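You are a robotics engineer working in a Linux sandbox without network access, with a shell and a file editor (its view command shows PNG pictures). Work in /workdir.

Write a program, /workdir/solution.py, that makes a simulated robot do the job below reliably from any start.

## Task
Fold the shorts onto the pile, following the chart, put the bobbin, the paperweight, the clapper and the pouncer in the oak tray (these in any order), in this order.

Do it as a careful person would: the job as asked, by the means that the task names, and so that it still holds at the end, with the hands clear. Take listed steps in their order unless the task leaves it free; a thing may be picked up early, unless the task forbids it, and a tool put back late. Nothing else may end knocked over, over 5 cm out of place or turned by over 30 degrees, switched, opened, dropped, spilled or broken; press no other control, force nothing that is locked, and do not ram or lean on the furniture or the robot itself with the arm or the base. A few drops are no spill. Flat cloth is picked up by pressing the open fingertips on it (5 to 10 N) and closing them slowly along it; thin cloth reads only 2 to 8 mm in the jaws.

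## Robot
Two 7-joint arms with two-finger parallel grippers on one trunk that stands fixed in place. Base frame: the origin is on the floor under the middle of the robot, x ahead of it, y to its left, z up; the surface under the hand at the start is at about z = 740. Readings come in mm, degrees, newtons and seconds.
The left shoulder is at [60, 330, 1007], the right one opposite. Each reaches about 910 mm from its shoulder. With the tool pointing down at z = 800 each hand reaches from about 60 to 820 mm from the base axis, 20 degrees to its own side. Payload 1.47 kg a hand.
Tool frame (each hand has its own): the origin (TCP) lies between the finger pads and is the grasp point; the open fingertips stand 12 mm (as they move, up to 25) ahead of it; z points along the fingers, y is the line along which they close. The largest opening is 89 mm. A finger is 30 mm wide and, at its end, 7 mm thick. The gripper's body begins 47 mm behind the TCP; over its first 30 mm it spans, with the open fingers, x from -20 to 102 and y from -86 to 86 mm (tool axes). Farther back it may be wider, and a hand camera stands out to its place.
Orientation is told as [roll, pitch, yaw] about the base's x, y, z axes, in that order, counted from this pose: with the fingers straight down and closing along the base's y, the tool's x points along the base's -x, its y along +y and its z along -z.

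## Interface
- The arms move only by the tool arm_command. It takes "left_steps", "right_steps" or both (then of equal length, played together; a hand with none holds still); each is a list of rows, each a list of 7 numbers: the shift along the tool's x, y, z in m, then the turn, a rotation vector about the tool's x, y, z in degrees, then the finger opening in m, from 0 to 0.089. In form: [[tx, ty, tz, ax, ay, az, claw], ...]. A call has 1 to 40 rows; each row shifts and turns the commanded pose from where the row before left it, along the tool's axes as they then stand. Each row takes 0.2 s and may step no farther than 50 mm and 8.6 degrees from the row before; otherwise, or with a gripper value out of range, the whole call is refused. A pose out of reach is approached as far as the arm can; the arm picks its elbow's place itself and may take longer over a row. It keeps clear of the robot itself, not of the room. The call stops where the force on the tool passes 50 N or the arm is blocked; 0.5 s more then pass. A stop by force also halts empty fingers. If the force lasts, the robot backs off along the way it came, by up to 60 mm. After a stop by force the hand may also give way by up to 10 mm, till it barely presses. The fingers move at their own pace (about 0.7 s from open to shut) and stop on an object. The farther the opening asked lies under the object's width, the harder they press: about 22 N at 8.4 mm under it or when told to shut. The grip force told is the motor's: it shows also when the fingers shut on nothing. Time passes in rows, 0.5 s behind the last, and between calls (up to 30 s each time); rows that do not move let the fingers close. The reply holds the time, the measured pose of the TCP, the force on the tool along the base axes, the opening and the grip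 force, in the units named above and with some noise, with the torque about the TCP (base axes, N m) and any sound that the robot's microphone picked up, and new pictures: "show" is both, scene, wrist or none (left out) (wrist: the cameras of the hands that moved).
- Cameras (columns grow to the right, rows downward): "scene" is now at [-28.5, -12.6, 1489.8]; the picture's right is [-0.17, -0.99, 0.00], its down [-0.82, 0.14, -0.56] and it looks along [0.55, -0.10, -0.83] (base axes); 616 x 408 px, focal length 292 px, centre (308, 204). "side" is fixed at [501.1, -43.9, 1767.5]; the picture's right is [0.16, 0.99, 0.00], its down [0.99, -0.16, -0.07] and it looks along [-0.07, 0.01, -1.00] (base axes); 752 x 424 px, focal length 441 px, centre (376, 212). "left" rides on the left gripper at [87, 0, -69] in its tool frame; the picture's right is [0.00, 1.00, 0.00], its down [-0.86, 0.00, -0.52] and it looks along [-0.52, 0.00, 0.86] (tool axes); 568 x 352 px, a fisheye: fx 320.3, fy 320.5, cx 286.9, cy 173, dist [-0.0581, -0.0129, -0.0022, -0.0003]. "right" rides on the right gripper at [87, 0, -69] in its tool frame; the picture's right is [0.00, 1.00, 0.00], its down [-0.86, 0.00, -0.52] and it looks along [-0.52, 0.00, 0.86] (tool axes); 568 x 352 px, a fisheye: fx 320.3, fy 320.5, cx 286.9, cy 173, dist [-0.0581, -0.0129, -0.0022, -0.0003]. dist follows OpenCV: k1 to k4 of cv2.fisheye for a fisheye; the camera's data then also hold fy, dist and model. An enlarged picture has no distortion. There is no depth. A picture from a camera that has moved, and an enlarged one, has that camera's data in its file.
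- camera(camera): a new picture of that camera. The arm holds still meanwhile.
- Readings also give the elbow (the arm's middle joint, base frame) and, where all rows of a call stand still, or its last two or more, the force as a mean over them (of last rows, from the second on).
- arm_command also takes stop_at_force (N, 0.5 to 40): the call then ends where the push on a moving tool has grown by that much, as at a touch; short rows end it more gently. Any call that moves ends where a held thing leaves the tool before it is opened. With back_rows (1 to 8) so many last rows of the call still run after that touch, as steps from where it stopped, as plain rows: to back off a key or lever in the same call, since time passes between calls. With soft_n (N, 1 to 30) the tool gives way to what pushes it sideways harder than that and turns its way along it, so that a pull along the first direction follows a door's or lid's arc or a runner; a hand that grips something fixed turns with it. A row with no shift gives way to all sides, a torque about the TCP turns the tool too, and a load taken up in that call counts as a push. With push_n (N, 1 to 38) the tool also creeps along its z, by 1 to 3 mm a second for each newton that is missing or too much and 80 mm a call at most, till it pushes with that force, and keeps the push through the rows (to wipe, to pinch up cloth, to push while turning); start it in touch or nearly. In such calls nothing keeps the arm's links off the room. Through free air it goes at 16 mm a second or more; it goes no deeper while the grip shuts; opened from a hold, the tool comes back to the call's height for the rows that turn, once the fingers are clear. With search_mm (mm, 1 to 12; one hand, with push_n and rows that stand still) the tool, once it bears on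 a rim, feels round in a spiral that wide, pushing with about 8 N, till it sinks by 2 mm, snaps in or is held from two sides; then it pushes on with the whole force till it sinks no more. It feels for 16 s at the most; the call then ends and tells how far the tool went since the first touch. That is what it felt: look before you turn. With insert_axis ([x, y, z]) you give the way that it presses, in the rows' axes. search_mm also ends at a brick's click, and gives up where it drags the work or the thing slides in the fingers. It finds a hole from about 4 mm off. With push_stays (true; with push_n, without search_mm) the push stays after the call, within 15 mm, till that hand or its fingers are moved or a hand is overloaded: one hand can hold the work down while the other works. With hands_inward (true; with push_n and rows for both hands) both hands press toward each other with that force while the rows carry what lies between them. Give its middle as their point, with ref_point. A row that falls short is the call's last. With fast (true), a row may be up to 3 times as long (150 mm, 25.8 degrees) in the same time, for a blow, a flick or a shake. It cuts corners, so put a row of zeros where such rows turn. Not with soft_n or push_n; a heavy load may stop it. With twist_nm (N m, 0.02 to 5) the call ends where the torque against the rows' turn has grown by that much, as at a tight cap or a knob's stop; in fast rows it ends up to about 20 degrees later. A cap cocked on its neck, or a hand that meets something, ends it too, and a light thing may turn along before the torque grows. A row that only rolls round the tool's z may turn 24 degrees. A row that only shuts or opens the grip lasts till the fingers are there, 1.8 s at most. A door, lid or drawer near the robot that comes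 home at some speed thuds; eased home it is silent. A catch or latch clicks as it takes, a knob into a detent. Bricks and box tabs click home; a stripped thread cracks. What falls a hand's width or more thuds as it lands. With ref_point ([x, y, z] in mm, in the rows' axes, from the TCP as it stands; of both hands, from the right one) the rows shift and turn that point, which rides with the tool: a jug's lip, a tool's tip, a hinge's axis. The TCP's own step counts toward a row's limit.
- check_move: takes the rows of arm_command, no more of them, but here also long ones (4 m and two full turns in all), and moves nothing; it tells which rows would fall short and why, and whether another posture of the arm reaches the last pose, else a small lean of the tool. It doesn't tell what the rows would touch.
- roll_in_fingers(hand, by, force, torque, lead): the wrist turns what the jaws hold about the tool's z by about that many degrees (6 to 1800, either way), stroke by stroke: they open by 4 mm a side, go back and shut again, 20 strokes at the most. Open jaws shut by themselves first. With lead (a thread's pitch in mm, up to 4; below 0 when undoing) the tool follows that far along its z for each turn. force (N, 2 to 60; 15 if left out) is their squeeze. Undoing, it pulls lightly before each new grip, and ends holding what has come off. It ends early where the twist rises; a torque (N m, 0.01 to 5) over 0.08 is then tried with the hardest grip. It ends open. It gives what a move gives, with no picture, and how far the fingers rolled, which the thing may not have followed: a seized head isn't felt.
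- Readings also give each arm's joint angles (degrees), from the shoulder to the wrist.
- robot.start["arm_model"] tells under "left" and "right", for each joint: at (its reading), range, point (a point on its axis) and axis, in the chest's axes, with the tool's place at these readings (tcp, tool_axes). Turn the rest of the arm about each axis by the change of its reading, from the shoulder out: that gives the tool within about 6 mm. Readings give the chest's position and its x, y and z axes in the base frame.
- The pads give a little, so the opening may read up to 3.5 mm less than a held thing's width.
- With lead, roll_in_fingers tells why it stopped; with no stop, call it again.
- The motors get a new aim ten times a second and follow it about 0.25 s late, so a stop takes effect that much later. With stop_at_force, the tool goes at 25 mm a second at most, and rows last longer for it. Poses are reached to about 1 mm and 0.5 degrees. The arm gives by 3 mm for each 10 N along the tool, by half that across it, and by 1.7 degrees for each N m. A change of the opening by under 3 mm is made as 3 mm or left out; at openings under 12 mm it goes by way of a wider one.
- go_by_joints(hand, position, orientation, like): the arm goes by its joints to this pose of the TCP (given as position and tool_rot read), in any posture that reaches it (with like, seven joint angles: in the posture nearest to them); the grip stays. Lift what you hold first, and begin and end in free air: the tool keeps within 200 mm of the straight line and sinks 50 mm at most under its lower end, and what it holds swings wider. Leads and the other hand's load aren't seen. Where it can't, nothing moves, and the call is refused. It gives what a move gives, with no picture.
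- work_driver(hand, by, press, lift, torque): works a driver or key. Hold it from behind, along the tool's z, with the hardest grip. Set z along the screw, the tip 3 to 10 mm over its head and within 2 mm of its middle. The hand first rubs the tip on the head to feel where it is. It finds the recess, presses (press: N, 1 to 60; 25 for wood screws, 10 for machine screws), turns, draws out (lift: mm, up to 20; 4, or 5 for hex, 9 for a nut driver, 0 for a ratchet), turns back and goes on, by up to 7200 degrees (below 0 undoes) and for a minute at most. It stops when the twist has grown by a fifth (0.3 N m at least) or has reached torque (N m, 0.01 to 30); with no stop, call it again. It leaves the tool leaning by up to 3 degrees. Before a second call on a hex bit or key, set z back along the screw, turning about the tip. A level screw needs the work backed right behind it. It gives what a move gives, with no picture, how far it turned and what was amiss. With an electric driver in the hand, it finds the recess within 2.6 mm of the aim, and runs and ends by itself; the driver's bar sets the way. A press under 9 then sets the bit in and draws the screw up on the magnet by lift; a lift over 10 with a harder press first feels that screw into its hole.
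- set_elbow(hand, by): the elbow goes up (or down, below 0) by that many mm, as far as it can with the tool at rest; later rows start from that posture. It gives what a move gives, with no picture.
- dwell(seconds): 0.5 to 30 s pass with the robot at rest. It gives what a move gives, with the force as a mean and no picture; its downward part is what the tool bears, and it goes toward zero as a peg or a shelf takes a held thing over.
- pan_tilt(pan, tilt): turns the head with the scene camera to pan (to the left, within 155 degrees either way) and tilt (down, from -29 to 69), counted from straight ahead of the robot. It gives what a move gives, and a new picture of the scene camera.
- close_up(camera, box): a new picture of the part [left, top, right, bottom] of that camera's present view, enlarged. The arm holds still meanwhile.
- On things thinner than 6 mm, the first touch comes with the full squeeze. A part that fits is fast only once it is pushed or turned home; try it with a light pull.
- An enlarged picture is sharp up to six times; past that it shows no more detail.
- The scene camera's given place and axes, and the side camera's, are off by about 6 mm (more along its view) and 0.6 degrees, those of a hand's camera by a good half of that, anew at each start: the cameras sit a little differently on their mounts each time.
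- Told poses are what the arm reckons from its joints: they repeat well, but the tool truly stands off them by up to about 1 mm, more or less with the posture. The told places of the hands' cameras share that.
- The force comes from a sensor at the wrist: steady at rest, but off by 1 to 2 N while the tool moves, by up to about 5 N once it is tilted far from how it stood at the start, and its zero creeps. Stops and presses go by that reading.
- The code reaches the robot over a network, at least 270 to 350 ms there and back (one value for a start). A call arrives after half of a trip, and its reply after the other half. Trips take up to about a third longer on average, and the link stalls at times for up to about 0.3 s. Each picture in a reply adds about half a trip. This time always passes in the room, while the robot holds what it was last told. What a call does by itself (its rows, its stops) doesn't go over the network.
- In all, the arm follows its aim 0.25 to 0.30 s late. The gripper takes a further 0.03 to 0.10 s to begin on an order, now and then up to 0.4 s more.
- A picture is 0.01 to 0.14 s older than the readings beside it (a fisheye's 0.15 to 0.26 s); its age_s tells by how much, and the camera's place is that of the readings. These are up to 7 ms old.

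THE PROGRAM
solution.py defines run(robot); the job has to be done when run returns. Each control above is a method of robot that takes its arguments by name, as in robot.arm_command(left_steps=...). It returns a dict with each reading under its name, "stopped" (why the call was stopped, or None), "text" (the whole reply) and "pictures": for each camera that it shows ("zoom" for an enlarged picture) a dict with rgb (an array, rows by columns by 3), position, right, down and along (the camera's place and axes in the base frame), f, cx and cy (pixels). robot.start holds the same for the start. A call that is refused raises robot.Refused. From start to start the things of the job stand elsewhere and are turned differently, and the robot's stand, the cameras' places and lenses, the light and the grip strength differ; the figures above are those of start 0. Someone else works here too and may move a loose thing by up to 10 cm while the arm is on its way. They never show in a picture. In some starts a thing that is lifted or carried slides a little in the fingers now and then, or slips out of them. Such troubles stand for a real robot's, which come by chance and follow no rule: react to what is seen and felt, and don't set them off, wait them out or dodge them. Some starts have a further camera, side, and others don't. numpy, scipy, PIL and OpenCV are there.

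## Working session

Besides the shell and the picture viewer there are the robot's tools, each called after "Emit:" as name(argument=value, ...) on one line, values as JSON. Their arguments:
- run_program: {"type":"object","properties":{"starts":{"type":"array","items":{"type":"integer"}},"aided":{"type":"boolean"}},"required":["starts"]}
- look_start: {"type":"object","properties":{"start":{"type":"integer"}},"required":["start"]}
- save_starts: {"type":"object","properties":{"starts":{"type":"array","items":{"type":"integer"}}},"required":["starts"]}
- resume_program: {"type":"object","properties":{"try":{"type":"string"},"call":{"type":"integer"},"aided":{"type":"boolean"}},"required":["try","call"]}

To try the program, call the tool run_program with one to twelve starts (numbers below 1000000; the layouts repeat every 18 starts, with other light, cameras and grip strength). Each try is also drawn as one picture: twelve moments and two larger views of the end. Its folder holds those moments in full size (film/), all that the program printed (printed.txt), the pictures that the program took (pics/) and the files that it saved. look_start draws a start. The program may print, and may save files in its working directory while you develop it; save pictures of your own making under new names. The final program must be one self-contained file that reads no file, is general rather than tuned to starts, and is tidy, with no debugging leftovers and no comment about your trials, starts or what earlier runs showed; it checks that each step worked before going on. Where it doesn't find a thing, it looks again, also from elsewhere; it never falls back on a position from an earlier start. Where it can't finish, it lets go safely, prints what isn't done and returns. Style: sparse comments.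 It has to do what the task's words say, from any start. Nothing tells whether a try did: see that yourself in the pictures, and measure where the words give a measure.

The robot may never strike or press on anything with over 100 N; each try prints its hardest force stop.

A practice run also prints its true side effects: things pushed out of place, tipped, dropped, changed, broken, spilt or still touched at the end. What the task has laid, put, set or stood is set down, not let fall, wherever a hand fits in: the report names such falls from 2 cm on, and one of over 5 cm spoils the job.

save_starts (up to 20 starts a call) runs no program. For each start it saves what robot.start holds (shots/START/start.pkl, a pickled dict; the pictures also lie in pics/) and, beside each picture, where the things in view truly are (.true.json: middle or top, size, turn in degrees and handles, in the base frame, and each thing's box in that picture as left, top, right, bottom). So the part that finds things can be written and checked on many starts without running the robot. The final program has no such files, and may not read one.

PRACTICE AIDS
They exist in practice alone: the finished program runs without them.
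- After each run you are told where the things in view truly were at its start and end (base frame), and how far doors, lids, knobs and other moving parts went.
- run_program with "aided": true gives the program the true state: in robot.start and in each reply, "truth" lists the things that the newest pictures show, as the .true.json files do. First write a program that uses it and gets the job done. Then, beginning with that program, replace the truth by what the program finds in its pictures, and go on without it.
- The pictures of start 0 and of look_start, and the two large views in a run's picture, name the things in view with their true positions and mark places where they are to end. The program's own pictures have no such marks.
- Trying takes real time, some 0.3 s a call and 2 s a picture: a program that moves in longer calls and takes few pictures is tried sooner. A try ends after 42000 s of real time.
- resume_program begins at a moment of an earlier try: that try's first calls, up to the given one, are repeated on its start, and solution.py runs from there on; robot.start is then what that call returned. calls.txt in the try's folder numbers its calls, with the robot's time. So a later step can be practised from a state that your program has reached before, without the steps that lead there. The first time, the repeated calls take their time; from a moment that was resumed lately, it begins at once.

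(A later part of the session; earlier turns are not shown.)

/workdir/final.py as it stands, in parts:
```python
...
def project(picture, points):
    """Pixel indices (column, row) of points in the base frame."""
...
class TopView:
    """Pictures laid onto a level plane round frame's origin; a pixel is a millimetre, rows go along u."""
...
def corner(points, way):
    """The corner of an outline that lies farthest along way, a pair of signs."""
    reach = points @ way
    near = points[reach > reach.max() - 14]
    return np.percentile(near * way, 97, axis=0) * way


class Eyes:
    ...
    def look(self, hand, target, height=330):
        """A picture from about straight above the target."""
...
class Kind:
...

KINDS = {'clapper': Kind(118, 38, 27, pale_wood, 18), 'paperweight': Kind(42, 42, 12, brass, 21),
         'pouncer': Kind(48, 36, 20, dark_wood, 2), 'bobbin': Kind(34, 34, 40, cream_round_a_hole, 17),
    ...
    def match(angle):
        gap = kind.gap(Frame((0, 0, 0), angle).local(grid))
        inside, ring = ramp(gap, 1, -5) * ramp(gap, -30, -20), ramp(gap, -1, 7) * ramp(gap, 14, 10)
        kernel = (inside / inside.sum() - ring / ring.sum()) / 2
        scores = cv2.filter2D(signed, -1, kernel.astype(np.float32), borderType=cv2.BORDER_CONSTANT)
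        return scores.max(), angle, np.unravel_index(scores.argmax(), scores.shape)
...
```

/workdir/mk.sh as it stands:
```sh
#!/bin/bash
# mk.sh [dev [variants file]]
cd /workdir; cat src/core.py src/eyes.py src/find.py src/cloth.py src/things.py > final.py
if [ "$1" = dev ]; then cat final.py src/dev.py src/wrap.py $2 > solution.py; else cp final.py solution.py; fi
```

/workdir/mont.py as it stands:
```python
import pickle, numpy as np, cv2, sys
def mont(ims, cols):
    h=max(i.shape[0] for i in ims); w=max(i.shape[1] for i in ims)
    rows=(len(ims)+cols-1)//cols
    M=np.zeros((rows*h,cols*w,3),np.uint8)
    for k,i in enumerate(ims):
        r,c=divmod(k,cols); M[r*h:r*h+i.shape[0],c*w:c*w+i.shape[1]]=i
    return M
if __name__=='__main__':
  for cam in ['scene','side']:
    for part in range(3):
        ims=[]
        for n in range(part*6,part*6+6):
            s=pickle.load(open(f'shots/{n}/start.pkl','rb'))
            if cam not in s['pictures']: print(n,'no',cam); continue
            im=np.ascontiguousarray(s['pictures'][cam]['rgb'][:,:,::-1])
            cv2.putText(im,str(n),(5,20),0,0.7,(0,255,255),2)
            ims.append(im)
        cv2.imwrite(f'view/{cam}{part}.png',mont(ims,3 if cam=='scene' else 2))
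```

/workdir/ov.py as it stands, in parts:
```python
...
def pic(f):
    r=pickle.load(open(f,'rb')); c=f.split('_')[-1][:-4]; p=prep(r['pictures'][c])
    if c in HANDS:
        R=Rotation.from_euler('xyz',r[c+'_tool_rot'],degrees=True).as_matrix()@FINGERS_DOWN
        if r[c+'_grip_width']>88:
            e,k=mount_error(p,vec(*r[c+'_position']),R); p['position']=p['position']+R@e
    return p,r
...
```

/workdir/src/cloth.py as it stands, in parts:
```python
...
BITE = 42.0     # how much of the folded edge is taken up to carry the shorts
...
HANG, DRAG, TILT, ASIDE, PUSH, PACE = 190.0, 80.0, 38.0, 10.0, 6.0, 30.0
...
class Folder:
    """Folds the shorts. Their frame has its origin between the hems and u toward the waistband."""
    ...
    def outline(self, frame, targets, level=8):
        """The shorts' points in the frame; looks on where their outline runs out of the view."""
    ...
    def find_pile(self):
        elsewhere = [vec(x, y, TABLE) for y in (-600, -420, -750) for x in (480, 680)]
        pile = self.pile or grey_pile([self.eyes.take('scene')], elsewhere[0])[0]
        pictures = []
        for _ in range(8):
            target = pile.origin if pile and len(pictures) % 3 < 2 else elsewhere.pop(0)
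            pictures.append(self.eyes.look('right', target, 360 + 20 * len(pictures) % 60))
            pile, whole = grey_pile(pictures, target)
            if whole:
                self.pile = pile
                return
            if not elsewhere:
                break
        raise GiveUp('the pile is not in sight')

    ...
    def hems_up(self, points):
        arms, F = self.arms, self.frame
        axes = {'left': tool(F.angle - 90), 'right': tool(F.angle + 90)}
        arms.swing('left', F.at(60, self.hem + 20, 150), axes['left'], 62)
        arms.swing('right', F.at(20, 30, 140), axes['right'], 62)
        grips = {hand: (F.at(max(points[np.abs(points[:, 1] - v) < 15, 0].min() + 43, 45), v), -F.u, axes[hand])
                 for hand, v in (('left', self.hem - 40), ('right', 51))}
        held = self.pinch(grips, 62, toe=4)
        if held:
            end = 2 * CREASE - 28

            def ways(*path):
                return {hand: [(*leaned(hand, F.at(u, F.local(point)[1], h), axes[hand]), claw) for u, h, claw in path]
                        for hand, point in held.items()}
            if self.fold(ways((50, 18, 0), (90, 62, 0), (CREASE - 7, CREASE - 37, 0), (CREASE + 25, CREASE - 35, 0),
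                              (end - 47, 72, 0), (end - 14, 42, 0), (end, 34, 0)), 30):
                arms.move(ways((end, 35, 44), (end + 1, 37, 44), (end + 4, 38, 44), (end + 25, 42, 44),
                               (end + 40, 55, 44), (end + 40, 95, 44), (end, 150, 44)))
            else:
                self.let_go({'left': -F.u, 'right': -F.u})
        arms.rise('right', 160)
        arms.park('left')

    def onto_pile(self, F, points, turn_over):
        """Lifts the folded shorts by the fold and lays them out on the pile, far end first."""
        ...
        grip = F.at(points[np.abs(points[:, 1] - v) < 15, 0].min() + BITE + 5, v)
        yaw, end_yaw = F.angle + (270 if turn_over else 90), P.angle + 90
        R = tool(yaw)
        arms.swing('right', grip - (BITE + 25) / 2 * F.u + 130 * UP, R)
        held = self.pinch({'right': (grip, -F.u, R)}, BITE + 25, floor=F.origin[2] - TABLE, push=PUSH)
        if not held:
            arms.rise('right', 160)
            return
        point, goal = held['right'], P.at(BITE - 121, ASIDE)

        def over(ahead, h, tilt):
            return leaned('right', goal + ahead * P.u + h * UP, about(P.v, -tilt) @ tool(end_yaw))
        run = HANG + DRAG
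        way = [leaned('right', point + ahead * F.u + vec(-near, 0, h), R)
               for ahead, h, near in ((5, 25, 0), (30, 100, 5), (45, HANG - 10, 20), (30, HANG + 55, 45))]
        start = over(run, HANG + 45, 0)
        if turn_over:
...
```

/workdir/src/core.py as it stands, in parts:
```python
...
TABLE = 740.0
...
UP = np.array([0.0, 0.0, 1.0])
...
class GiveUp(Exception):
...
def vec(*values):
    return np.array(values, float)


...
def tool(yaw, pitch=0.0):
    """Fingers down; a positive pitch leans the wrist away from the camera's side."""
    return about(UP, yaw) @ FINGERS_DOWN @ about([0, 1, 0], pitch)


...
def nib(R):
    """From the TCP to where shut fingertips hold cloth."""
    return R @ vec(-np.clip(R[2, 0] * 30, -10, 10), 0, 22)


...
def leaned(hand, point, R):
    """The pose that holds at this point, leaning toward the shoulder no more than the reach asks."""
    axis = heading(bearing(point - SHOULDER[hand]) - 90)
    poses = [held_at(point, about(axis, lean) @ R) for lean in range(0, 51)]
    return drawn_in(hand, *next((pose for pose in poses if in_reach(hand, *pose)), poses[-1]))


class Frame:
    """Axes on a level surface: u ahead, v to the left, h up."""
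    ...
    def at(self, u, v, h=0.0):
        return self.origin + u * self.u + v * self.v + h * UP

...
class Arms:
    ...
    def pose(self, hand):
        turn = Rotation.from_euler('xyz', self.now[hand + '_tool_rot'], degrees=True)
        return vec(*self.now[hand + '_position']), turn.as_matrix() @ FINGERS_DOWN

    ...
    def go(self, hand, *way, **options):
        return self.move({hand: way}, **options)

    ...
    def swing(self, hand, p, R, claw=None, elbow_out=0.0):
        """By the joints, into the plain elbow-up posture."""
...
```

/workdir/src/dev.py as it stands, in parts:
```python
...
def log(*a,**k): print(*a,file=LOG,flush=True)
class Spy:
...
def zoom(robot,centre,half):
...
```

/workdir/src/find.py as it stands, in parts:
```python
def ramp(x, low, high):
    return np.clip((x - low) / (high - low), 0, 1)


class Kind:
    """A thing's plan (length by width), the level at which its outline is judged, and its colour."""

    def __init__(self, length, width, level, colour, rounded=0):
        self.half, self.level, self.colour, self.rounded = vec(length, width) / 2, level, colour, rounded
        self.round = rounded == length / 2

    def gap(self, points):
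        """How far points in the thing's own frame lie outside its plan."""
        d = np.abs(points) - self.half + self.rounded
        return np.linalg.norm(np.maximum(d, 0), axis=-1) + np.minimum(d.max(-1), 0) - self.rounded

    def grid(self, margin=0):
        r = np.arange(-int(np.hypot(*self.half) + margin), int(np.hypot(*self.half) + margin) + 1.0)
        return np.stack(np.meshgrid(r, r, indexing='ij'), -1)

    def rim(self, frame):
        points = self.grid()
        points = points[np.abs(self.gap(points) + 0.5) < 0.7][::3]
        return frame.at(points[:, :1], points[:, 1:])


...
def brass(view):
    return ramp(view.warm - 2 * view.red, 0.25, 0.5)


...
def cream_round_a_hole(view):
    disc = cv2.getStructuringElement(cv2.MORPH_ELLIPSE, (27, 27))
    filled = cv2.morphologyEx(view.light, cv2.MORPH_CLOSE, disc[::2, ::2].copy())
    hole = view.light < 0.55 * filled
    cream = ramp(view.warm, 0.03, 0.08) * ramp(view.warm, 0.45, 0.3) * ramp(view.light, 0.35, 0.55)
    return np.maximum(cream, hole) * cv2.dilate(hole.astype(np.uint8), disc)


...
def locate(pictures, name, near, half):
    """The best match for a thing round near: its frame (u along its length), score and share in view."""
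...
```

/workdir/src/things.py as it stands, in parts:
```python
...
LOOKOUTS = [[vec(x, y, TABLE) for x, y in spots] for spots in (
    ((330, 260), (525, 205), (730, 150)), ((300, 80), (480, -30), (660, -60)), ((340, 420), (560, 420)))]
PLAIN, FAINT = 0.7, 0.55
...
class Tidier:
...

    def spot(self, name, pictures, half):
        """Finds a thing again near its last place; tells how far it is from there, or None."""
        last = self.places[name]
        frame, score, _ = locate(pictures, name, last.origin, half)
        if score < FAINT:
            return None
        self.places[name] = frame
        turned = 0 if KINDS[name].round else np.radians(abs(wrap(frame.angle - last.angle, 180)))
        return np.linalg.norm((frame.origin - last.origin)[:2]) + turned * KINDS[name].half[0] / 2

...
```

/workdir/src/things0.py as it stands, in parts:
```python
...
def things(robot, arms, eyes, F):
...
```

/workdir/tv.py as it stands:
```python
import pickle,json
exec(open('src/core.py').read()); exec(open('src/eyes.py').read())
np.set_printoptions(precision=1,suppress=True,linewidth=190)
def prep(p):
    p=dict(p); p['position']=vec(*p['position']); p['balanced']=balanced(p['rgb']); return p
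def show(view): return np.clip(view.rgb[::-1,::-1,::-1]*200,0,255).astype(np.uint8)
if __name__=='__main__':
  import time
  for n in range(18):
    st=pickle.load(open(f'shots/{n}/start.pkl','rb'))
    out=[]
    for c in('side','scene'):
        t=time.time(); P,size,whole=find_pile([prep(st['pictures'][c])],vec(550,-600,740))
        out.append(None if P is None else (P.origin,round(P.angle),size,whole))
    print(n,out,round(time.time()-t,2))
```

View /workdir/view/s.png

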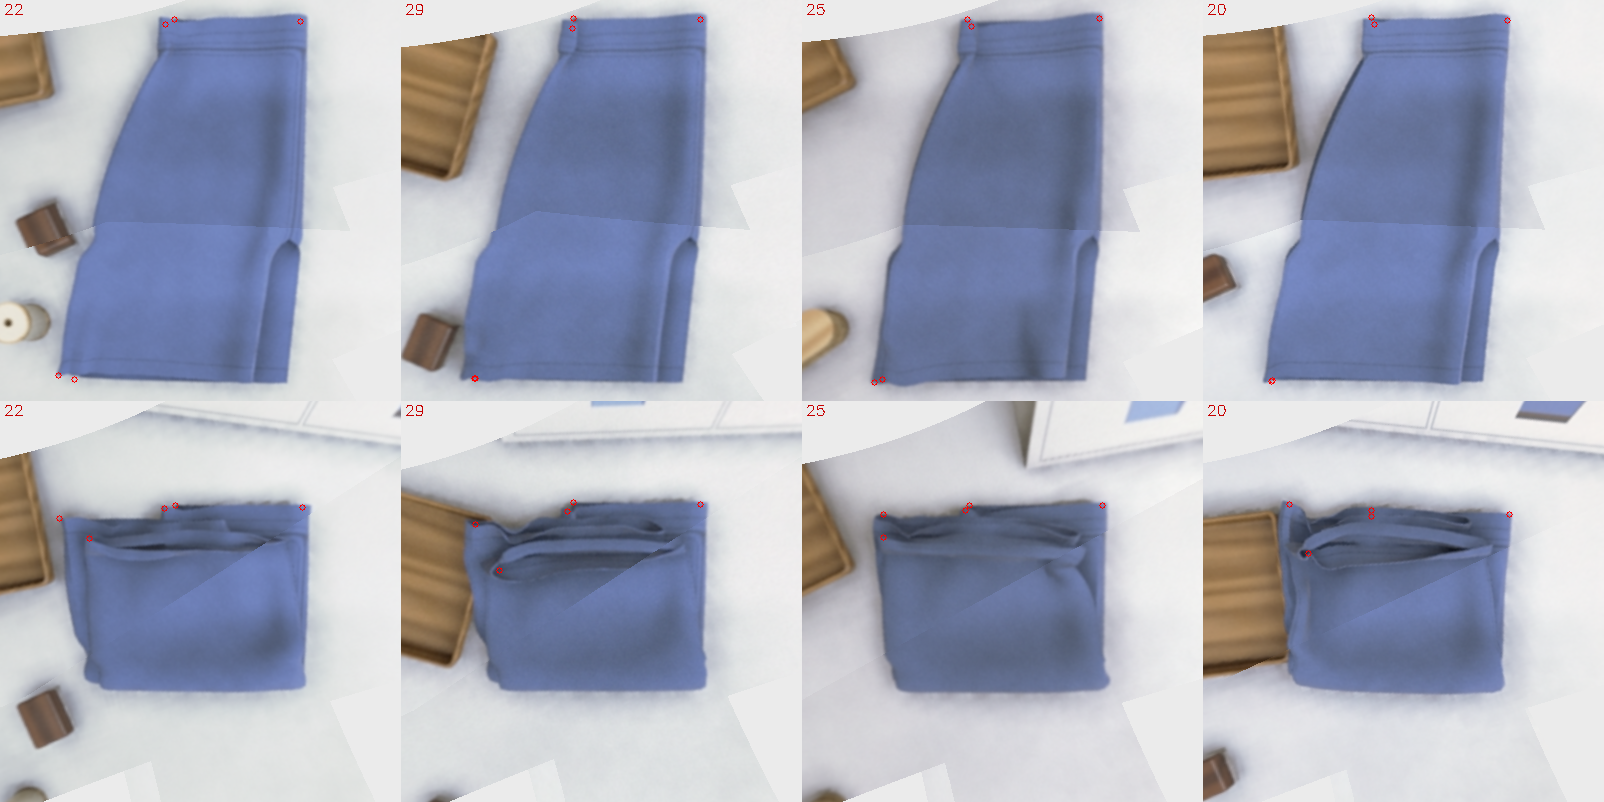

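```bash
cd /workdir; grep "locate\|  > \|stopped" runs/015_start19/log.txt | sed -n '/locate/,$p' | cut -c1-150 | sed -n 6,22p; grep -B2 -A2 "held thing" runs/015_start19/log.txt | cut -c1-120; cat > ls.py <<'E'
import glob,re,sys,numpy as np
np.set_printoptions(precision=2,suppress=True)
R={}
for d in sorted(glob.glob(f'runs/{sys.argv[1]}_start*')):
    z=0
    for l in open(d+'/log.txt'):
        m=re.search(r' l p=\[(-?\d+),(-?\d+),(\d+)\]',l)
        if m: z=int(m[3])
        m=re.match(r'  locate (.*?) \[.*s=(\S+) seen=(\S+) err \[(.*)\] (\S+)',l)
        if m:
            e=np.hypot(*map(float,m[4].split())); R.setdefault((m[1],'low' if z<850 else 'hover' if z<925 else 'far'),[]).append((float(m[2]),e,d.split('start')[-1]))
for k,v in sorted(R.items()):
    s=sorted(v); e=sorted(v,key=lambda x:-x[1])
    print(k,len(v),'low scores',[(a,c) for a,b,c in s[:4]],'med',s[len(s)//2][0],'errs',[(round(b),c) for a,b,c in e[:4]],'med',round(e[len(e)//2][1]))
E
python3 ls.py 015
python3 - <<'E'
import sys,glob
sys.path.insert(0,'/workdir')
from ov import *
ims=[]
for n in (18,19,20,21,22,23):
  for f in sorted(glob.glob(f'runs/015_start{n}/v*_left.pkl'))[:3]:
    p,r=pic(f); t=[t for t in r['truth'] if t['name']=='paperweight']
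    if not t: continue
    c=vec(*t[0]['centre']); x,y=project(p,c)
    if not 15<y<200: continue
    v=TopView([p],Frame(vec(*c[:2],740),0),40,12)
    a=np.clip(v.rgb[::-1,::-1,::-1]**0.8*235,0,255).astype(np.uint8)
    g=lambda m:cv2.cvtColor(np.clip(m[::-1,::-1]*255,0,255).astype(np.uint8),cv2.COLOR_GRAY2BGR)
    im=cv2.resize(np.vstack([a,g((v.warm-2*v.red)*1.5),g(v.warm/1.5)]),None,fx=2,fy=2); cv2.putText(im,str(n),(3,14),0,0.5,(0,0,200),1); ims.append(im)
cv2.imwrite('view/s.png',mont(ims,10))
E
```

```text
  locate oak tray [537.   92.9] a=84 s=0.96 seen=1.00 err [-2.  -0.1] 0
  > free_spot clapper [-52.   0.]
  locate clapper [292.4 312.3] a=156 s=0.81 seen=1.00 err [-5.6  3.3] 0
  locate clapper [295.4 309.7] a=156 s=0.77 seen=1.00 err [-2.6  0.7] 0
#92 arm_c t=181.8 rt=1901 l p=[299,304,837] r=[0,0,156] F=[-0.4,0.1,0.0] w=0.0 g=16.9 q=[4,-36,2,171,2,44,-19] ey=337 stopped in row 1 (left hand): th
  > set_down False
  locate oak tray [538.   92.7] a=84 s=0.94 seen=0.97 err [-1.  -0.3] 0
  > free_spot clapper [-52.   0.]
  locate clapper [296.1 309.6] a=157 s=0.82 seen=1.00 err [-4.9  3.6] 0
  locate clapper [298.4 306.9] a=157 s=0.77 seen=1.00 err [-2.6  0.9] 0
#108 arm_c t=208.3 rt=1969 l p=[533,41,778] r=[0,0,174] F=[-0.3,-0.1,0.1] w=34.6 g=20.8 q=[17,31,14,108,-11,41,33] ey=257 stopped in row 10 (left hand
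  > set_down True
  locate oak tray [538.   92.8] a=84 s=0.94 seen=0.98 err [-1.  -0.2] 0
  locate clapper [536.   35.9] a=-4 s=0.82 seen=1.00 err [-4.  -4.1] 0
  > free_spot paperweight [ 6. -0.]
  locate paperweight [256.  31.] a=0 s=0.98 seen=1.00 err [-2.  1.] -90
  locate paperweight [256.  32.] a=0 s=0.93 seen=1.00 err [-2.  2.] -90
#90 arm_c t=179.5 rt=1894 l p=[293,312,774] r=[0,0,155] F=[0.0,0.2,-0.4] w=34.6 g=20.7 q=[3,-21,1,176,1,24,-21] ey=332  
#91 arm_c t=180.9 rt=1899 l p=[292,312,838] r=[0,0,155] F=[-0.4,0.2,-0.4] w=34.3 g=0.5 q=[3,-38,1,173,1,45,-21] ey=337  
#92 arm_c t=181.8 rt=1901 l p=[299,304,837] r=[0,0,156] F=[-0.4,0.1,0.0] w=0.0 g=16.9 q=[4,-36,2,171,2,44,-19] ey=337 st
  > set_down False
#93 arm_c t=183.0 rt=1904 l p=[299,304,890] r=[0,0,156] F=[-0.4,0.3,0.0] w=0.0 g=17.4 q=[4,-44,2,166,1,57,-19] ey=340  
('bobbin', 'far') 27 low scores [(0.76, '18'), (0.77, '33'), (0.8, '22'), (0.8, '21')] med 0.85 errs [(10, '18'), (4, '21'), (4, '22'), (3, '29')] med 1
('bobbin', 'hover') 11 low scores [(0.76, '22'), (0.81, '23'), (0.83, '20'), (0.83, '28')] med 0.84 errs [(1, '19'), (1, '21'), (1, '23'), (1, '33')] med 1
('bobbin', 'low') 11 low scores [(0.63, '33'), (0.7, '25'), (0.76, '20'), (0.77, '22')] med 0.78 errs [(3, '22'), (3, '28'), (2, '19'), (2, '23')] med 2
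('clapper', 'far') 60 low scores [(0.74, '20'), (0.75, '20'), (0.75, '20'), (0.76, '20')] med 0.81 errs [(8, '25'), (8, '21'), (8, '21'), (8, '25')] med 5
('clapper', 'hover') 12 low scores [(0.81, '19'), (0.82, '19'), (0.88, '28'), (0.88, '29')] med 0.92 errs [(6, '19'), (6, '23'), (6, '20'), (6, '19')] med 2
('clapper', 'low') 12 low scores [(0.77, '19'), (0.77, '19'), (0.8, '20'), (0.82, '23')] med 0.88 errs [(7, '25'), (5, '20'), (3, '23'), (3, '33')] med 3
('oak tray', 'far') 72 low scores [(0.83, '27'), (0.89, '28'), (0.89, '24'), (0.89, '19')] med 0.94 errs [(4, '23'), (3, '21'), (3, '33'), (3, '29')] med 2
('paperweight', 'far') 49 low scores [(0.33, '18'), (0.33, '18'), (0.33, '18'), (0.59, '33')] med 0.98 errs [(4, '18'), (4, '18'), (4, '18'), (4, '33')] med 1
('paperweight', 'hover') 13 low scores [(0.97, '33'), (0.97, '33'), (0.98, '27'), (0.98, '20')] med 0.98 errs [(2, '19'), (2, '24'), (2, '33'), (2, '33')] med 1
('paperweight', 'low') 12 low scores [(0.77, '33'), (0.91, '29'), (0.92, '23'), (0.93, '20')] med 0.93 errs [(28, '33'), (3, '19'), (2, '33'), (2, '24')] med 1
('pouncer', 'far') 38 low scores [(0.58, '33'), (0.58, '33'), (0.68, '19'), (0.71, '29')] med 0.9 errs [(8, '25'), (8, '20'), (8, '20'), (5, '21')] med 3
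('pouncer', 'hover') 13 low scores [(0.88, '19'), (0.9, '27'), (0.91, '29'), (0.91, '21')] med 0.93 errs [(4, '28'), (3, '19'), (2, '25'), (2, '33')] med 2
('pouncer', 'low') 12 low scores [(0.72, '24'), (0.82, '20'), (0.87, '27'), (0.87, '21')] med 0.89 errs [(4, '19'), (4, '21'), (3, '29'), (2, '20')] med 2
```

View /workdir/view/s.png

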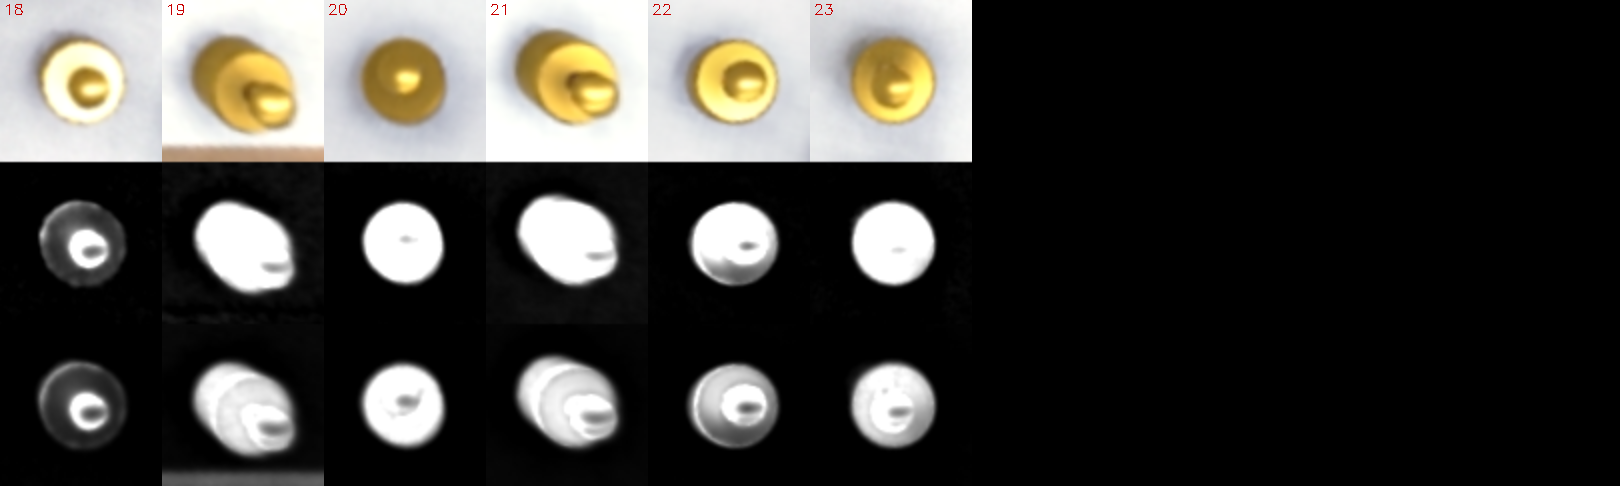

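```bash
cd /workdir; python3 - <<'E'
import sys,glob,re
sys.path.insert(0,'/workdir')
from ov import *
for n in (18,33):
  for f in sorted(glob.glob(f'runs/015_start{n}/v*_left.pkl'))[:8]:
    p,r=pic(f); t=[t for t in r['truth'] if t['name']=='paperweight']
    if not t: continue
    c=vec(*t[0]['centre']); x,y=project(p,c)
    if not 15<y<200: continue
    v=TopView([p],Frame(vec(*c[:2],740),0),40,12)
    np.set_printoptions(precision=2,suppress=True,linewidth=200)
    if v.light[24:56,24:56].max()>1.1: print(n,f[-13:],p['rgb'][int(y),int(x)-12],'\n',v.light[40,10:70:4],'\n',(v.warm-2*v.red)[40,10:70:4])
for d in sorted(glob.glob('runs/015_start*')):
    L=open(d+'/log.txt').read(); L=L[L.index('locate'):]
    o=[]
    for m in re.finditer(r'arm_c.* l p=\[-?\d+,-?\d+,(\d+)\].*w=(\S+) g=(\S+)',L):
        if float(m[3])>2: o.append(f"{m[1][1:]}/{float(m[3]):.0f}")
        elif o and o[-1]!='|': o.append('|')
    print(d[-2:],' '.join(o))
E
```

```text
18 v074_left.pkl [248 231 184] 
 [0.94 0.93 0.78 1.25 1.03 0.61 0.6  0.5  0.39 0.65 1.16 1.2  0.88 0.56 0.74] 
 [-0.   -0.01  0.09  0.14  0.27  0.83  0.76  0.95  1.07  0.46  0.17  0.14  0.24 -0.03 -0.06]
18 v078_left.pkl [88 65 21] 
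 [0.95 0.89 0.49 0.46 0.4  0.37 0.38 0.64 0.74 0.52 0.4  0.36 0.37 0.85 0.97] 
 [-0.03 -0.02  0.28  0.81  0.97  1.    1.07  0.56  0.55  0.91  0.97  1.06  0.74 -0.01 -0.03]
18 v084_left.pkl [105  79  29] 
 [0.72 0.95 1.12 1.14 0.96 0.59 0.34 0.24 0.34 0.39 0.43 0.39 0.36 0.34 0.37] 
 [0.17 0.32 0.31 0.3  0.38 0.67 0.94 1.3  0.97 0.97 0.84 1.03 1.06 0.92 0.33]
33 v070_left.pkl [238 216 129] 
 [1.02 1.   0.9  1.26 1.18 0.42 0.42 0.39 0.36 0.77 1.05 1.11 1.   0.41 0.69] 
 [ 0.   -0.01  0.07  0.18  0.2   1.24  1.1   1.07  1.02  0.65  0.51  0.36  0.4   0.19 -0.07]
33 v074_left.pkl [102  75  20] 
 [1.01 0.95 0.83 0.5  0.43 0.41 0.37 0.86 1.16 0.99 0.49 0.42 0.4  0.44 0.97] 
 [-0.01 -0.01 -0.    0.54  0.96  0.97  1.05  0.52  0.4   0.51  0.98  0.9   0.98  0.49 -0.01]
33 v080_left.pkl [106  81  24] 
 [0.8  1.07 1.13 1.06 0.74 0.45 0.25 0.23 0.41 0.45 0.47 0.43 0.42 0.39 0.36] 
 [0.4  0.41 0.39 0.45 0.69 0.95 0.76 1.05 0.86 0.86 0.81 0.99 0.92 0.95 0.78]
18 
19 74/21 | 37/17 90/17 | 74/20 36/21 37/20 07/21 78/21 | 69/20 33/21 34/21 03/21 73/21 | 70/20 34/20 35/20 04/20 74/20 | 76/21 39/22 38/21 09/21 80/21 |
20 74/28 37/28 39/28 07/28 77/28 | 69/27 33/27 33/27 03/28 73/28 | 70/28 34/28 35/28 03/28 74/28 | 75/28 39/28 39/28 10/28 78/28 |
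21 73/28 38/28 35/27 08/28 77/28 | 70/28 34/28 32/28 03/27 74/28 | 71/28 34/28 35/28 04/28 75/28 | 76/26 39/26 39/26 10/25 80/25 |
22 77/22 40/23 40/23 09/23 80/23 | 71/22 34/23 33/22 05/22 75/23 | 71/23 35/23 37/23 05/23 75/23 | 76/23 39/23 40/23 10/23 79/23 |
23 73/25 37/24 37/25 08/24 77/25 | 69/24 33/24 33/25 03/24 72/25 | 70/25 35/25 33/25 04/25 74/25 | 76/25 38/25 40/25 09/25 80/25 |
24 74/24 37/24 38/24 07/24 79/23 | 69/24 33/23 34/24 03/24 73/24 | 70/22 34/23 35/22 03/23 74/23 | 75/24 39/24 40/24 09/24 80/25 |
25 76/28 40/29 40/28 09/28 80/28 | 69/28 34/28 33/28 03/28 73/28 | 70/26 34/26 34/26 04/26 75/27 | 75/28 40/28 40/28 08/28 79/27 |
27 76/28 40/28 41/28 10/27 80/28 | 72/28 35/27 37/28 05/28 76/27 | 73/28 38/28 37/28 07/28 77/28 | 75/28 39/28 40/28 09/28 79/28 |
28 73/28 37/28 37/28 08/27 78/28 | 70/28 33/27 32/28 03/28 74/28 | 71/27 34/26 33/26 05/26 83/26 | 75/28 40/28 39/28 10/28 79/28 |
29 73/28 38/28 39/28 06/28 77/28 | 70/28 33/28 34/27 02/26 75/26 | 70/26 35/26 34/26 03/26 78/26 | 75/28 39/28 40/28 09/28 80/28 |
33 73/28 37/28 36/28 08/28 79/28 | 69/27 33/28 34/26 03/25 76/26 | 71/26 34/26 34/27 04/26 78/26 | 76/26 39/26 39/26 10/26 80/26 |
```

```bash
cd /workdir; python3 - <<'E'
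s=open('src/find.py').read()
s=s.replace('''    return ramp(view.warm - 2 * view.red, 0.25, 0.5)
''','''    yellow = view.warm - 2 * view.red
    gold = ramp(yellow, 0.25, 0.5)
    glare = ramp(view.light + 2 * yellow, 1.2, 1.35) * cv2.dilate(gold, disc(17))
    return np.maximum(gold, glare)
''')
s=s.replace('''    disc = cv2.getStructuringElement(cv2.MORPH_ELLIPSE, (27, 27))
    filled = cv2.morphologyEx(view.light, cv2.MORPH_CLOSE, disc[::2, ::2].copy())
''','''    filled = cv2.morphologyEx(view.light, cv2.MORPH_CLOSE, disc(7))
''').replace("cv2.dilate(hole.astype(np.uint8), disc)","cv2.dilate(hole.astype(np.uint8), disc(13))")
s=s.replace('''class Kind:''','''def disc(radius):
    return cv2.getStructuringElement(cv2.MORPH_ELLIPSE, (2 * radius + 1,) * 2)


class Kind:''')
open('src/find.py','w').write(s)
s=open('src/things.py').read()
a=s.index('        pictures = []\n        for targets in LOOKOUTS'); b=s.index('    def spot(')
s=s[:a]+'''        scores = dict.fromkeys(names, FAINT)
        for targets in LOOKOUTS:
            pictures = [self.eyes.look('left', target, 350) for target in targets]
            for name in names:
                frame, score, _ = locate(pictures, name, vec(540, 180), 380)
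                if score > scores[name]:
                    scores[name], self.places[name] = score, frame
            names = [name for name in names if scores[name] < PLAIN]
            if not names:
                return
        for name in names:
            if scores[name] == FAINT:
                raise GiveUp(f'the {name} is not in sight')

'''+s[b:]
open('src/things.py','w').write(s)
s=open('src/cloth.py').read()
s=s.replace('''        arms.swing('left', F.at(60, self.hem + 20, 150), axes['left'], 62)
        arms.swing('right', F.at(20, 30, 140), axes['right'], 62)
''','''        outer = corner(points, (-1, 1))[1]
        arms.swing('left', F.at(60, outer + 15, 150), axes['left'], 62)
        arms.swing('right', F.at(20, 30, 140), axes['right'], 62)
''').replace("(('left', self.hem - 40), ('right', 51))","(('left', outer - 40), ('right', outer - 189))")
open('src/cloth.py','w').write(s)
E
python3 - <<'E'
import sys,glob
sys.path.insert(0,'/workdir')
from ov import *
exec(open('src/find.py').read())
for f in ['runs/015_start18/v074_left.pkl','runs/015_start33/v070_left.pkl','runs/015_start22/v072_left.pkl']:
    p,r=pic(f)
    for t in r['truth']:
        if t['name'] in('paperweight','bobbin'):
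            F,s,seen=locate([p],t['name'],vec(540,180),380); print(f,t['name'],F.origin[:2]-t['centre'][:2],round(s,2))
E
grep "> measure" runs/015_start22/log.txt; sed -n 52,60p runs/015_start22/calls.txt | cut -c1-100
cat > src/v.py <<'E'
def run(robot):
    globals().update(BITE=36.)
    spy=Spy(robot); arms=Arms(spy); eyes=Eyes(arms); f=Folder(arms,eyes)
    f.pile=Frame(vec(710.2,-668.7,771),-30.2); F=f.frame=Frame(vec(402,-250,740),0)
    R=tool(270); point=arms.pose('right')[0]+nib(R)
    zoom(spy,point,150)
    for ahead,h,near in ((5,25,0),(17,62,2),(30,100,5),(45,HANG-10,20),(30,HANG+55,45)):
        arms.go('right',leaned('right',point+ahead*F.u+vec(-near,0,h),R),step=30)
        zoom(spy,point+h/2*UP,170)
    P=f.pile; goal=P.at(BITE-121,ASIDE)
    start=leaned('right',goal+(HANG+DRAG)*P.u+(HANG+45)*UP,tool(P.angle+90))
    halfway=(point+start[0])/2*(0.9,1,0)+(TABLE+HANG+75)*UP
    arms.go('right',leaned('right',halfway,tool((270+P.angle+90)/2)),step=30,turn=7); zoom(spy,halfway-100*UP,200)
    arms.go('right',start,step=30,turn=7); zoom(spy,start[0]-100*UP,200)
E
./mk.sh dev src/v.py
```

```text
runs/015_start18/v074_left.pkl bobbin [122.  50.] 0.55
runs/015_start18/v074_left.pkl paperweight [ 0. -1.] 0.93
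runs/015_start33/v070_left.pkl bobbin [0. 0.] 0.83
runs/015_start33/v070_left.pkl paperweight [-1.  1.] 0.95
  > measure [ 403.  -250.5  740. ] [  0.1 239.  147.  363.4]
52 107.4 s go_by_joints
53 107.8 s camera
54 110.2 s go_by_joints
55 110.6 s camera
56 113.5 s go_by_joints
57 113.8 s camera
58 117.5 s go_by_joints
59 119.4 s arm_command
60 122.5 s arm_commandTraceback (most recent call last):
  File "<stdin>", line 6, in <module>
  File "/workdir/ov.py", line 5, in pic
    r=pickle.load(open(f,'rb')); c=f.split('_')[-1][:-4]; p=prep(r['pictures'][c])
                  ~~~~^^^^^^^^
FileNotFoundError: [Errno 2] No such file or directory: 'runs/015_start22/v072_left.pkl'
```

Emit:
resume_program(try="015_start22", call=60)

```text
start 22: the program ran to its end; ended at 144 s after 16 calls; force stops 0; side effects: school shorts is still touched; picture: runs/016_start22/film.png
truly, at the start (base frame, mm): blue shorts middle [584.0, -250.0, 743.0], its own corners (two of the hem, then the upper outer ends) [[403.0, -10.0, 748.0], [403.0, -490.0, 748.0], [767.0, -397.0, 748.0], [766.0, -105.0, 752.0]], the middle of its top edge [767.0, -250.0, 742.0], 100% lying open; bobbin middle [463.0, 47.0, 760.0], turned -86.0 degrees; hem tray top [742.0, 126.0, 744.0], turned -79.0 degrees; paperweight middle [511.0, 117.0, 758.0], turned 116.0 degrees; clapper middle [550.0, 228.0, 756.0], turned -106.0 degrees; pouncer middle [555.0, 22.0, 753.0], turned -65.0 degrees; oak tray middle [742.0, 126.0, 752.0], turned -79.0 degrees
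truly, at the end (base frame, mm): blue shorts middle [834.0, -666.0, 853.0], its own corners (two of the hem, then the upper outer ends) [[756.0, -719.0, 872.0], [780.0, -525.0, 741.0], [915.0, -578.0, 741.0], [900.0, -734.0, 840.0]], the middle of its top edge [864.0, -703.0, 787.0], 28% lying open; bobbin middle [463.0, 47.0, 760.0], turned -86.0 degrees; hem tray top [742.0, 126.0, 744.0], turned -79.0 degrees; paperweight middle [511.0, 117.0, 758.0], turned 116.0 degrees; clapper middle [550.0, 228.0, 756.0], turned -106.0 degrees; pouncer middle [555.0, 22.0, 753.0], turned -65.0 degrees; folded grey shorts middle [706.0, -669.0, 763.0], turned -120.0 degrees; folded grey shorts middle [717.0, -648.0, 747.0], turned -123.0 degrees; oak tray middle [742.0, 126.0, 752.0], turned -79.0 degrees
```

```bash
cd /workdir; cut -c1-150 runs/016_start22/log.txt | grep arm_c; python3 - <<'E'
import glob,cv2
from mont import mont
cv2.imwrite('view/s.png',mont([cv2.resize(cv2.imread(f),(400,265),interpolation=cv2.INTER_AREA) for f in sorted(glob.glob('runs/016_start22/v*scene.png'))],4))
E
```

```text
#3 arm_c t=126.0 rt=75 r p=[627,-121,795] r=[-1,0,-90] F=[0.0,-0.5,-0.5] w=10.8 g=6.7 q=[18,37,2,93,-1,49,-68] ey=-258  
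#5 arm_c t=128.0 rt=110 r p=[640,-121,838] r=[0,0,-90] F=[0.6,0.0,-0.6] w=10.3 g=6.5 q=[18,35,2,88,-1,55,-68] ey=-262  
#7 arm_c t=129.9 rt=145 r p=[648,-122,874] r=[0,0,-90] F=[0.3,-0.1,-1.2] w=10.3 g=6.6 q=[17,34,2,83,-1,61,-69] ey=-264  
#9 arm_c t=132.0 rt=185 r p=[649,-121,955] r=[0,0,-90] F=[0.4,0.0,-1.0] w=10.3 g=6.5 q=[17,31,3,75,-1,72,-69] ey=-269  
#11 arm_c t=134.0 rt=210 r p=[609,-121,1020] r=[0,0,-90] F=[0.3,-0.1,-1.2] w=10.3 g=5.9 q=[18,22,3,78,-1,78,-68] ey=-277  
#13 arm_c t=138.7 rt=265 r p=[648,-422,1027] r=[0,0,165] F=[0.4,0.0,-1.2] w=10.3 g=6.0 q=[3,25,-17,74,7,81,2] ey=-335  
#15 arm_c t=143.6 rt=327 r p=[817,-720,1022] r=[-50,-2,61] F=[2.5,1.7,-2.0] w=8.4 g=1.4 q=[-11,56,-32,51,42,29,73] ey=-410  
```

View /workdir/view/s.png

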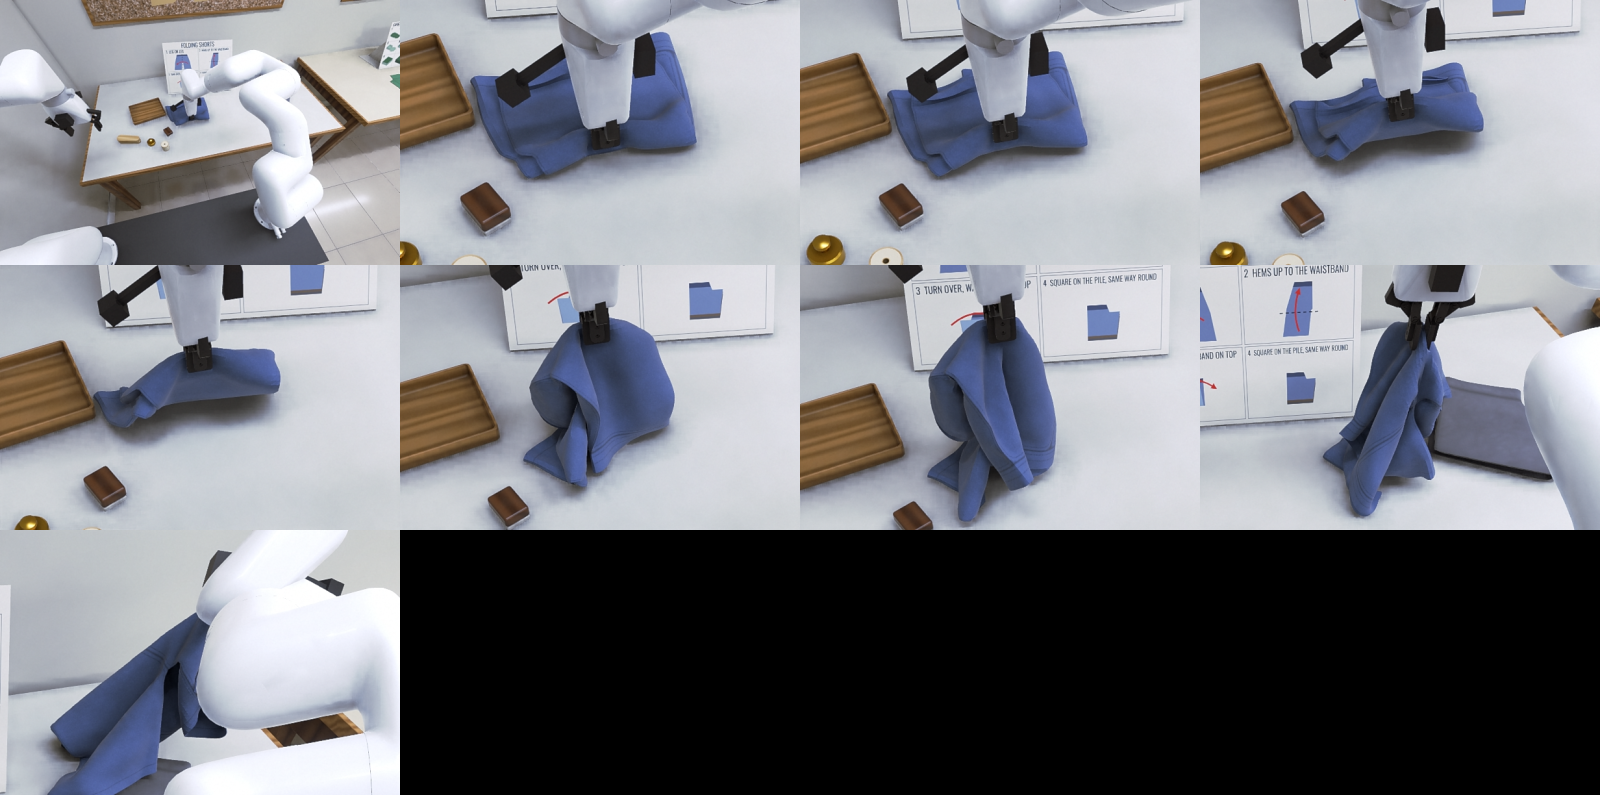

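```bash
cd /workdir; cat > src/v.py <<'E'
def run(robot):
    globals().update(BITE=36.)
    spy=Spy(robot); arms=Arms(spy); eyes=Eyes(arms); f=Folder(arms,eyes); arms.claw['right']=0
    F=f.frame=Frame(vec(402,-250,740),0)
    R=tool(270); point=arms.pose('right')[0]+nib(R)
    zoom(spy,point,150)
    for ahead,h,near in ((5,25,0),(17,62,2),(30,100,5),(37,140,12),(45,HANG-10,20),(30,HANG+55,45)):
        arms.go('right',leaned('right',point+ahead*F.u+vec(-near,0,h),R),step=30)
        zoom(spy,point+h/2*UP,170)
E
./mk.sh dev src/v.py
cat > zz.py <<'E'
import glob,cv2,sys
from mont import mont
fs=[f for a in sys.argv[1:] for f in sorted(glob.glob(f'runs/{a}*/v*scene.png'))[1:]]
cv2.imwrite('view/s.png',mont([cv2.resize(cv2.imread(f),(400,265),interpolation=cv2.INTER_AREA) for f in fs],4))
E
```

```text
(no output)
```

Emit:
resume_program(try="015_start22", call=60)

```text
start 22: the program ran to its end; ended at 136 s after 14 calls; force stops 0; side effects: school shorts is still touched; picture: runs/017_start22/film.png
truly, at the start (base frame, mm): blue shorts middle [584.0, -250.0, 743.0], its own corners (two of the hem, then the upper outer ends) [[403.0, -10.0, 748.0], [403.0, -490.0, 748.0], [767.0, -397.0, 748.0], [766.0, -105.0, 752.0]], the middle of its top edge [767.0, -250.0, 742.0], 100% lying open; bobbin middle [463.0, 47.0, 760.0], turned -86.0 degrees; hem tray top [742.0, 126.0, 744.0], turned -79.0 degrees; paperweight middle [511.0, 117.0, 758.0], turned 116.0 degrees; clapper middle [550.0, 228.0, 756.0], turned -106.0 degrees; pouncer middle [555.0, 22.0, 753.0], turned -65.0 degrees; oak tray middle [742.0, 126.0, 752.0], turned -79.0 degrees
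truly, at the end (base frame, mm): blue shorts middle [611.0, -113.0, 850.0], its own corners (two of the hem, then the upper outer ends) [[687.0, -50.0, 877.0], [642.0, -25.0, 742.0], [691.0, -128.0, 747.0], [508.0, -96.0, 838.0]], the middle of its top edge [587.0, -177.0, 782.0], 16% lying open; bobbin middle [463.0, 47.0, 760.0], turned -86.0 degrees; hem tray top [742.0, 126.0, 744.0], turned -79.0 degrees; paperweight middle [511.0, 117.0, 758.0], turned 116.0 degrees; clapper middle [550.0, 228.0, 756.0], turned -106.0 degrees; pouncer middle [555.0, 22.0, 753.0], turned -65.0 degrees; oak tray middle [742.0, 126.0, 752.0], turned -79.0 degrees; folding chart middle [936.0, -237.0, 873.0], turned -98.0 degrees
```

```bash
cd /workdir; cut -c1-110 runs/017_start22/log.txt | grep arm_c; python3 zz.py 017
```

```text
#3 arm_c t=125.5 rt=56 r p=[628,-121,795] r=[-1,0,-90] F=[0.0,-0.3,-0.3] w=9.6 g=20.0 q=[18,37,2,92,-1,50,-68]
#5 arm_c t=127.3 rt=93 r p=[639,-121,837] r=[0,0,-90] F=[0.3,-0.2,-1.1] w=9.6 g=19.5 q=[18,35,2,88,-1,55,-68] 
#7 arm_c t=129.2 rt=131 r p=[649,-121,875] r=[0,0,-90] F=[0.4,-0.1,-1.7] w=9.6 g=19.9 q=[17,34,2,83,-1,61,-69]
#9 arm_c t=131.1 rt=168 r p=[649,-121,916] r=[0,0,-90] F=[0.2,-0.2,-1.4] w=9.6 g=19.9 q=[17,32,2,80,-1,66,-69]
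#11 arm_c t=132.9 rt=203 r p=[649,-121,954] r=[0,0,-90] F=[0.4,-0.1,-1.1] w=9.6 g=19.9 q=[17,32,3,74,-1,73,-69
#13 arm_c t=135.0 rt=237 r p=[608,-121,1020] r=[0,0,-90] F=[0.3,0.2,-1.5] w=9.6 g=19.7 q=[18,22,3,79,-1,78,-68
```

View /workdir/view/s.png

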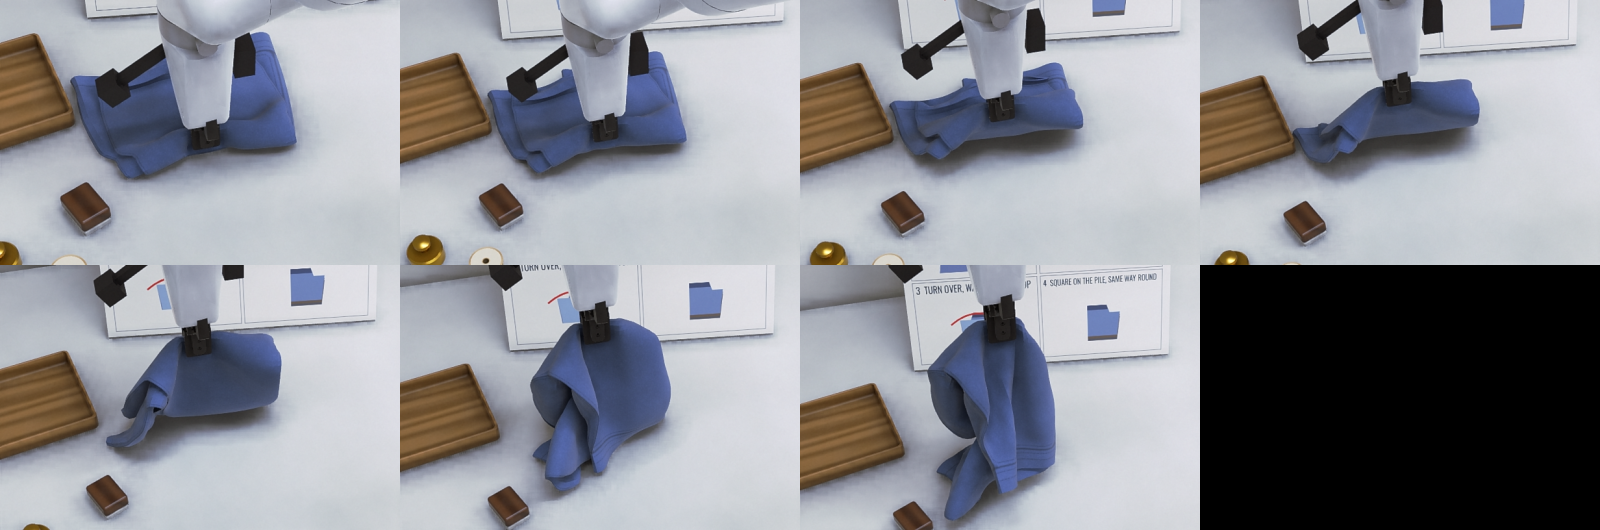

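```bash
cd /workdir; sed -i 's/P.at(BITE - 121, ASIDE)/P.at(-82, ASIDE)/' src/cloth.py; cat > src/v.py <<'E'
def run(robot):
    import os
    k=int(os.path.basename(os.getcwd())[:3])
    globals().update({18:dict(BITE=44.),19:dict(BITE=54.),20:dict(BITE=62.)}[k]); log('VAR',BITE)
    spy=Spy(robot); arms=Arms(spy); eyes=Eyes(arms); f=Folder(arms,eyes)
    F=f.frame=Frame(vec(403,-250.5,740),0.1); f.pile=Frame(vec(710.2,-668.7,771),-30.2)
    pts=f.outline(F,[(240,115)],15); log('  > outline',pts.min(0),pts.max(0)); eyes.look('right',f.pile.origin)
    f.onto_pile(F,pts,True)
    pts=f.outline(f.pile,[(0,0)]); log('  > outline',pts.min(0),pts.max(0)); print(pts.min(0),pts.max(0))
E
./mk.sh dev src/v.py
```

```text
(no output)
```

Emit:
resume_program(try="015_start22", call=56, aided=true)

```text
start 22: the program ran to its end; ended at 158 s after 18 calls; force stops 0; side effects: none; picture: runs/018_start22/film.png
truly, at the start (base frame, mm): blue shorts middle [584.0, -250.0, 743.0], its own corners (two of the hem, then the upper outer ends) [[403.0, -10.0, 748.0], [403.0, -490.0, 748.0], [767.0, -397.0, 748.0], [766.0, -105.0, 752.0]], the middle of its top edge [767.0, -250.0, 742.0], 100% lying open; bobbin middle [463.0, 47.0, 760.0], turned -86.0 degrees; hem tray top [742.0, 126.0, 744.0], turned -79.0 degrees; paperweight middle [511.0, 117.0, 758.0], turned 116.0 degrees; clapper middle [550.0, 228.0, 756.0], turned -106.0 degrees; pouncer middle [555.0, 22.0, 753.0], turned -65.0 degrees; oak tray middle [742.0, 126.0, 752.0], turned -79.0 degrees
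truly, at the end (base frame, mm): blue shorts middle [703.0, -649.0, 783.0], its own corners (two of the hem, then the upper outer ends) [[704.0, -732.0, 772.0], [699.0, -794.0, 764.0], [771.0, -729.0, 772.0], [792.0, -731.0, 796.0]], the middle of its top edge [828.0, -641.0, 772.0], 31% lying open; bobbin middle [463.0, 47.0, 760.0], turned -86.0 degrees; hem tray top [742.0, 126.0, 744.0], turned -79.0 degrees; paperweight middle [511.0, 117.0, 758.0], turned 116.0 degrees; clapper middle [550.0, 228.0, 756.0], turned -106.0 degrees; pouncer middle [555.0, 22.0, 753.0], turned -65.0 degrees; folded grey shorts middle [706.0, -669.0, 763.0], turned -120.0 degrees; folded grey shorts middle [717.0, -648.0, 747.0], turned -123.0 degrees; oak tray middle [742.0, 126.0, 752.0], turned -79.0 degrees
[-112. -115.] [111. 113.]
```

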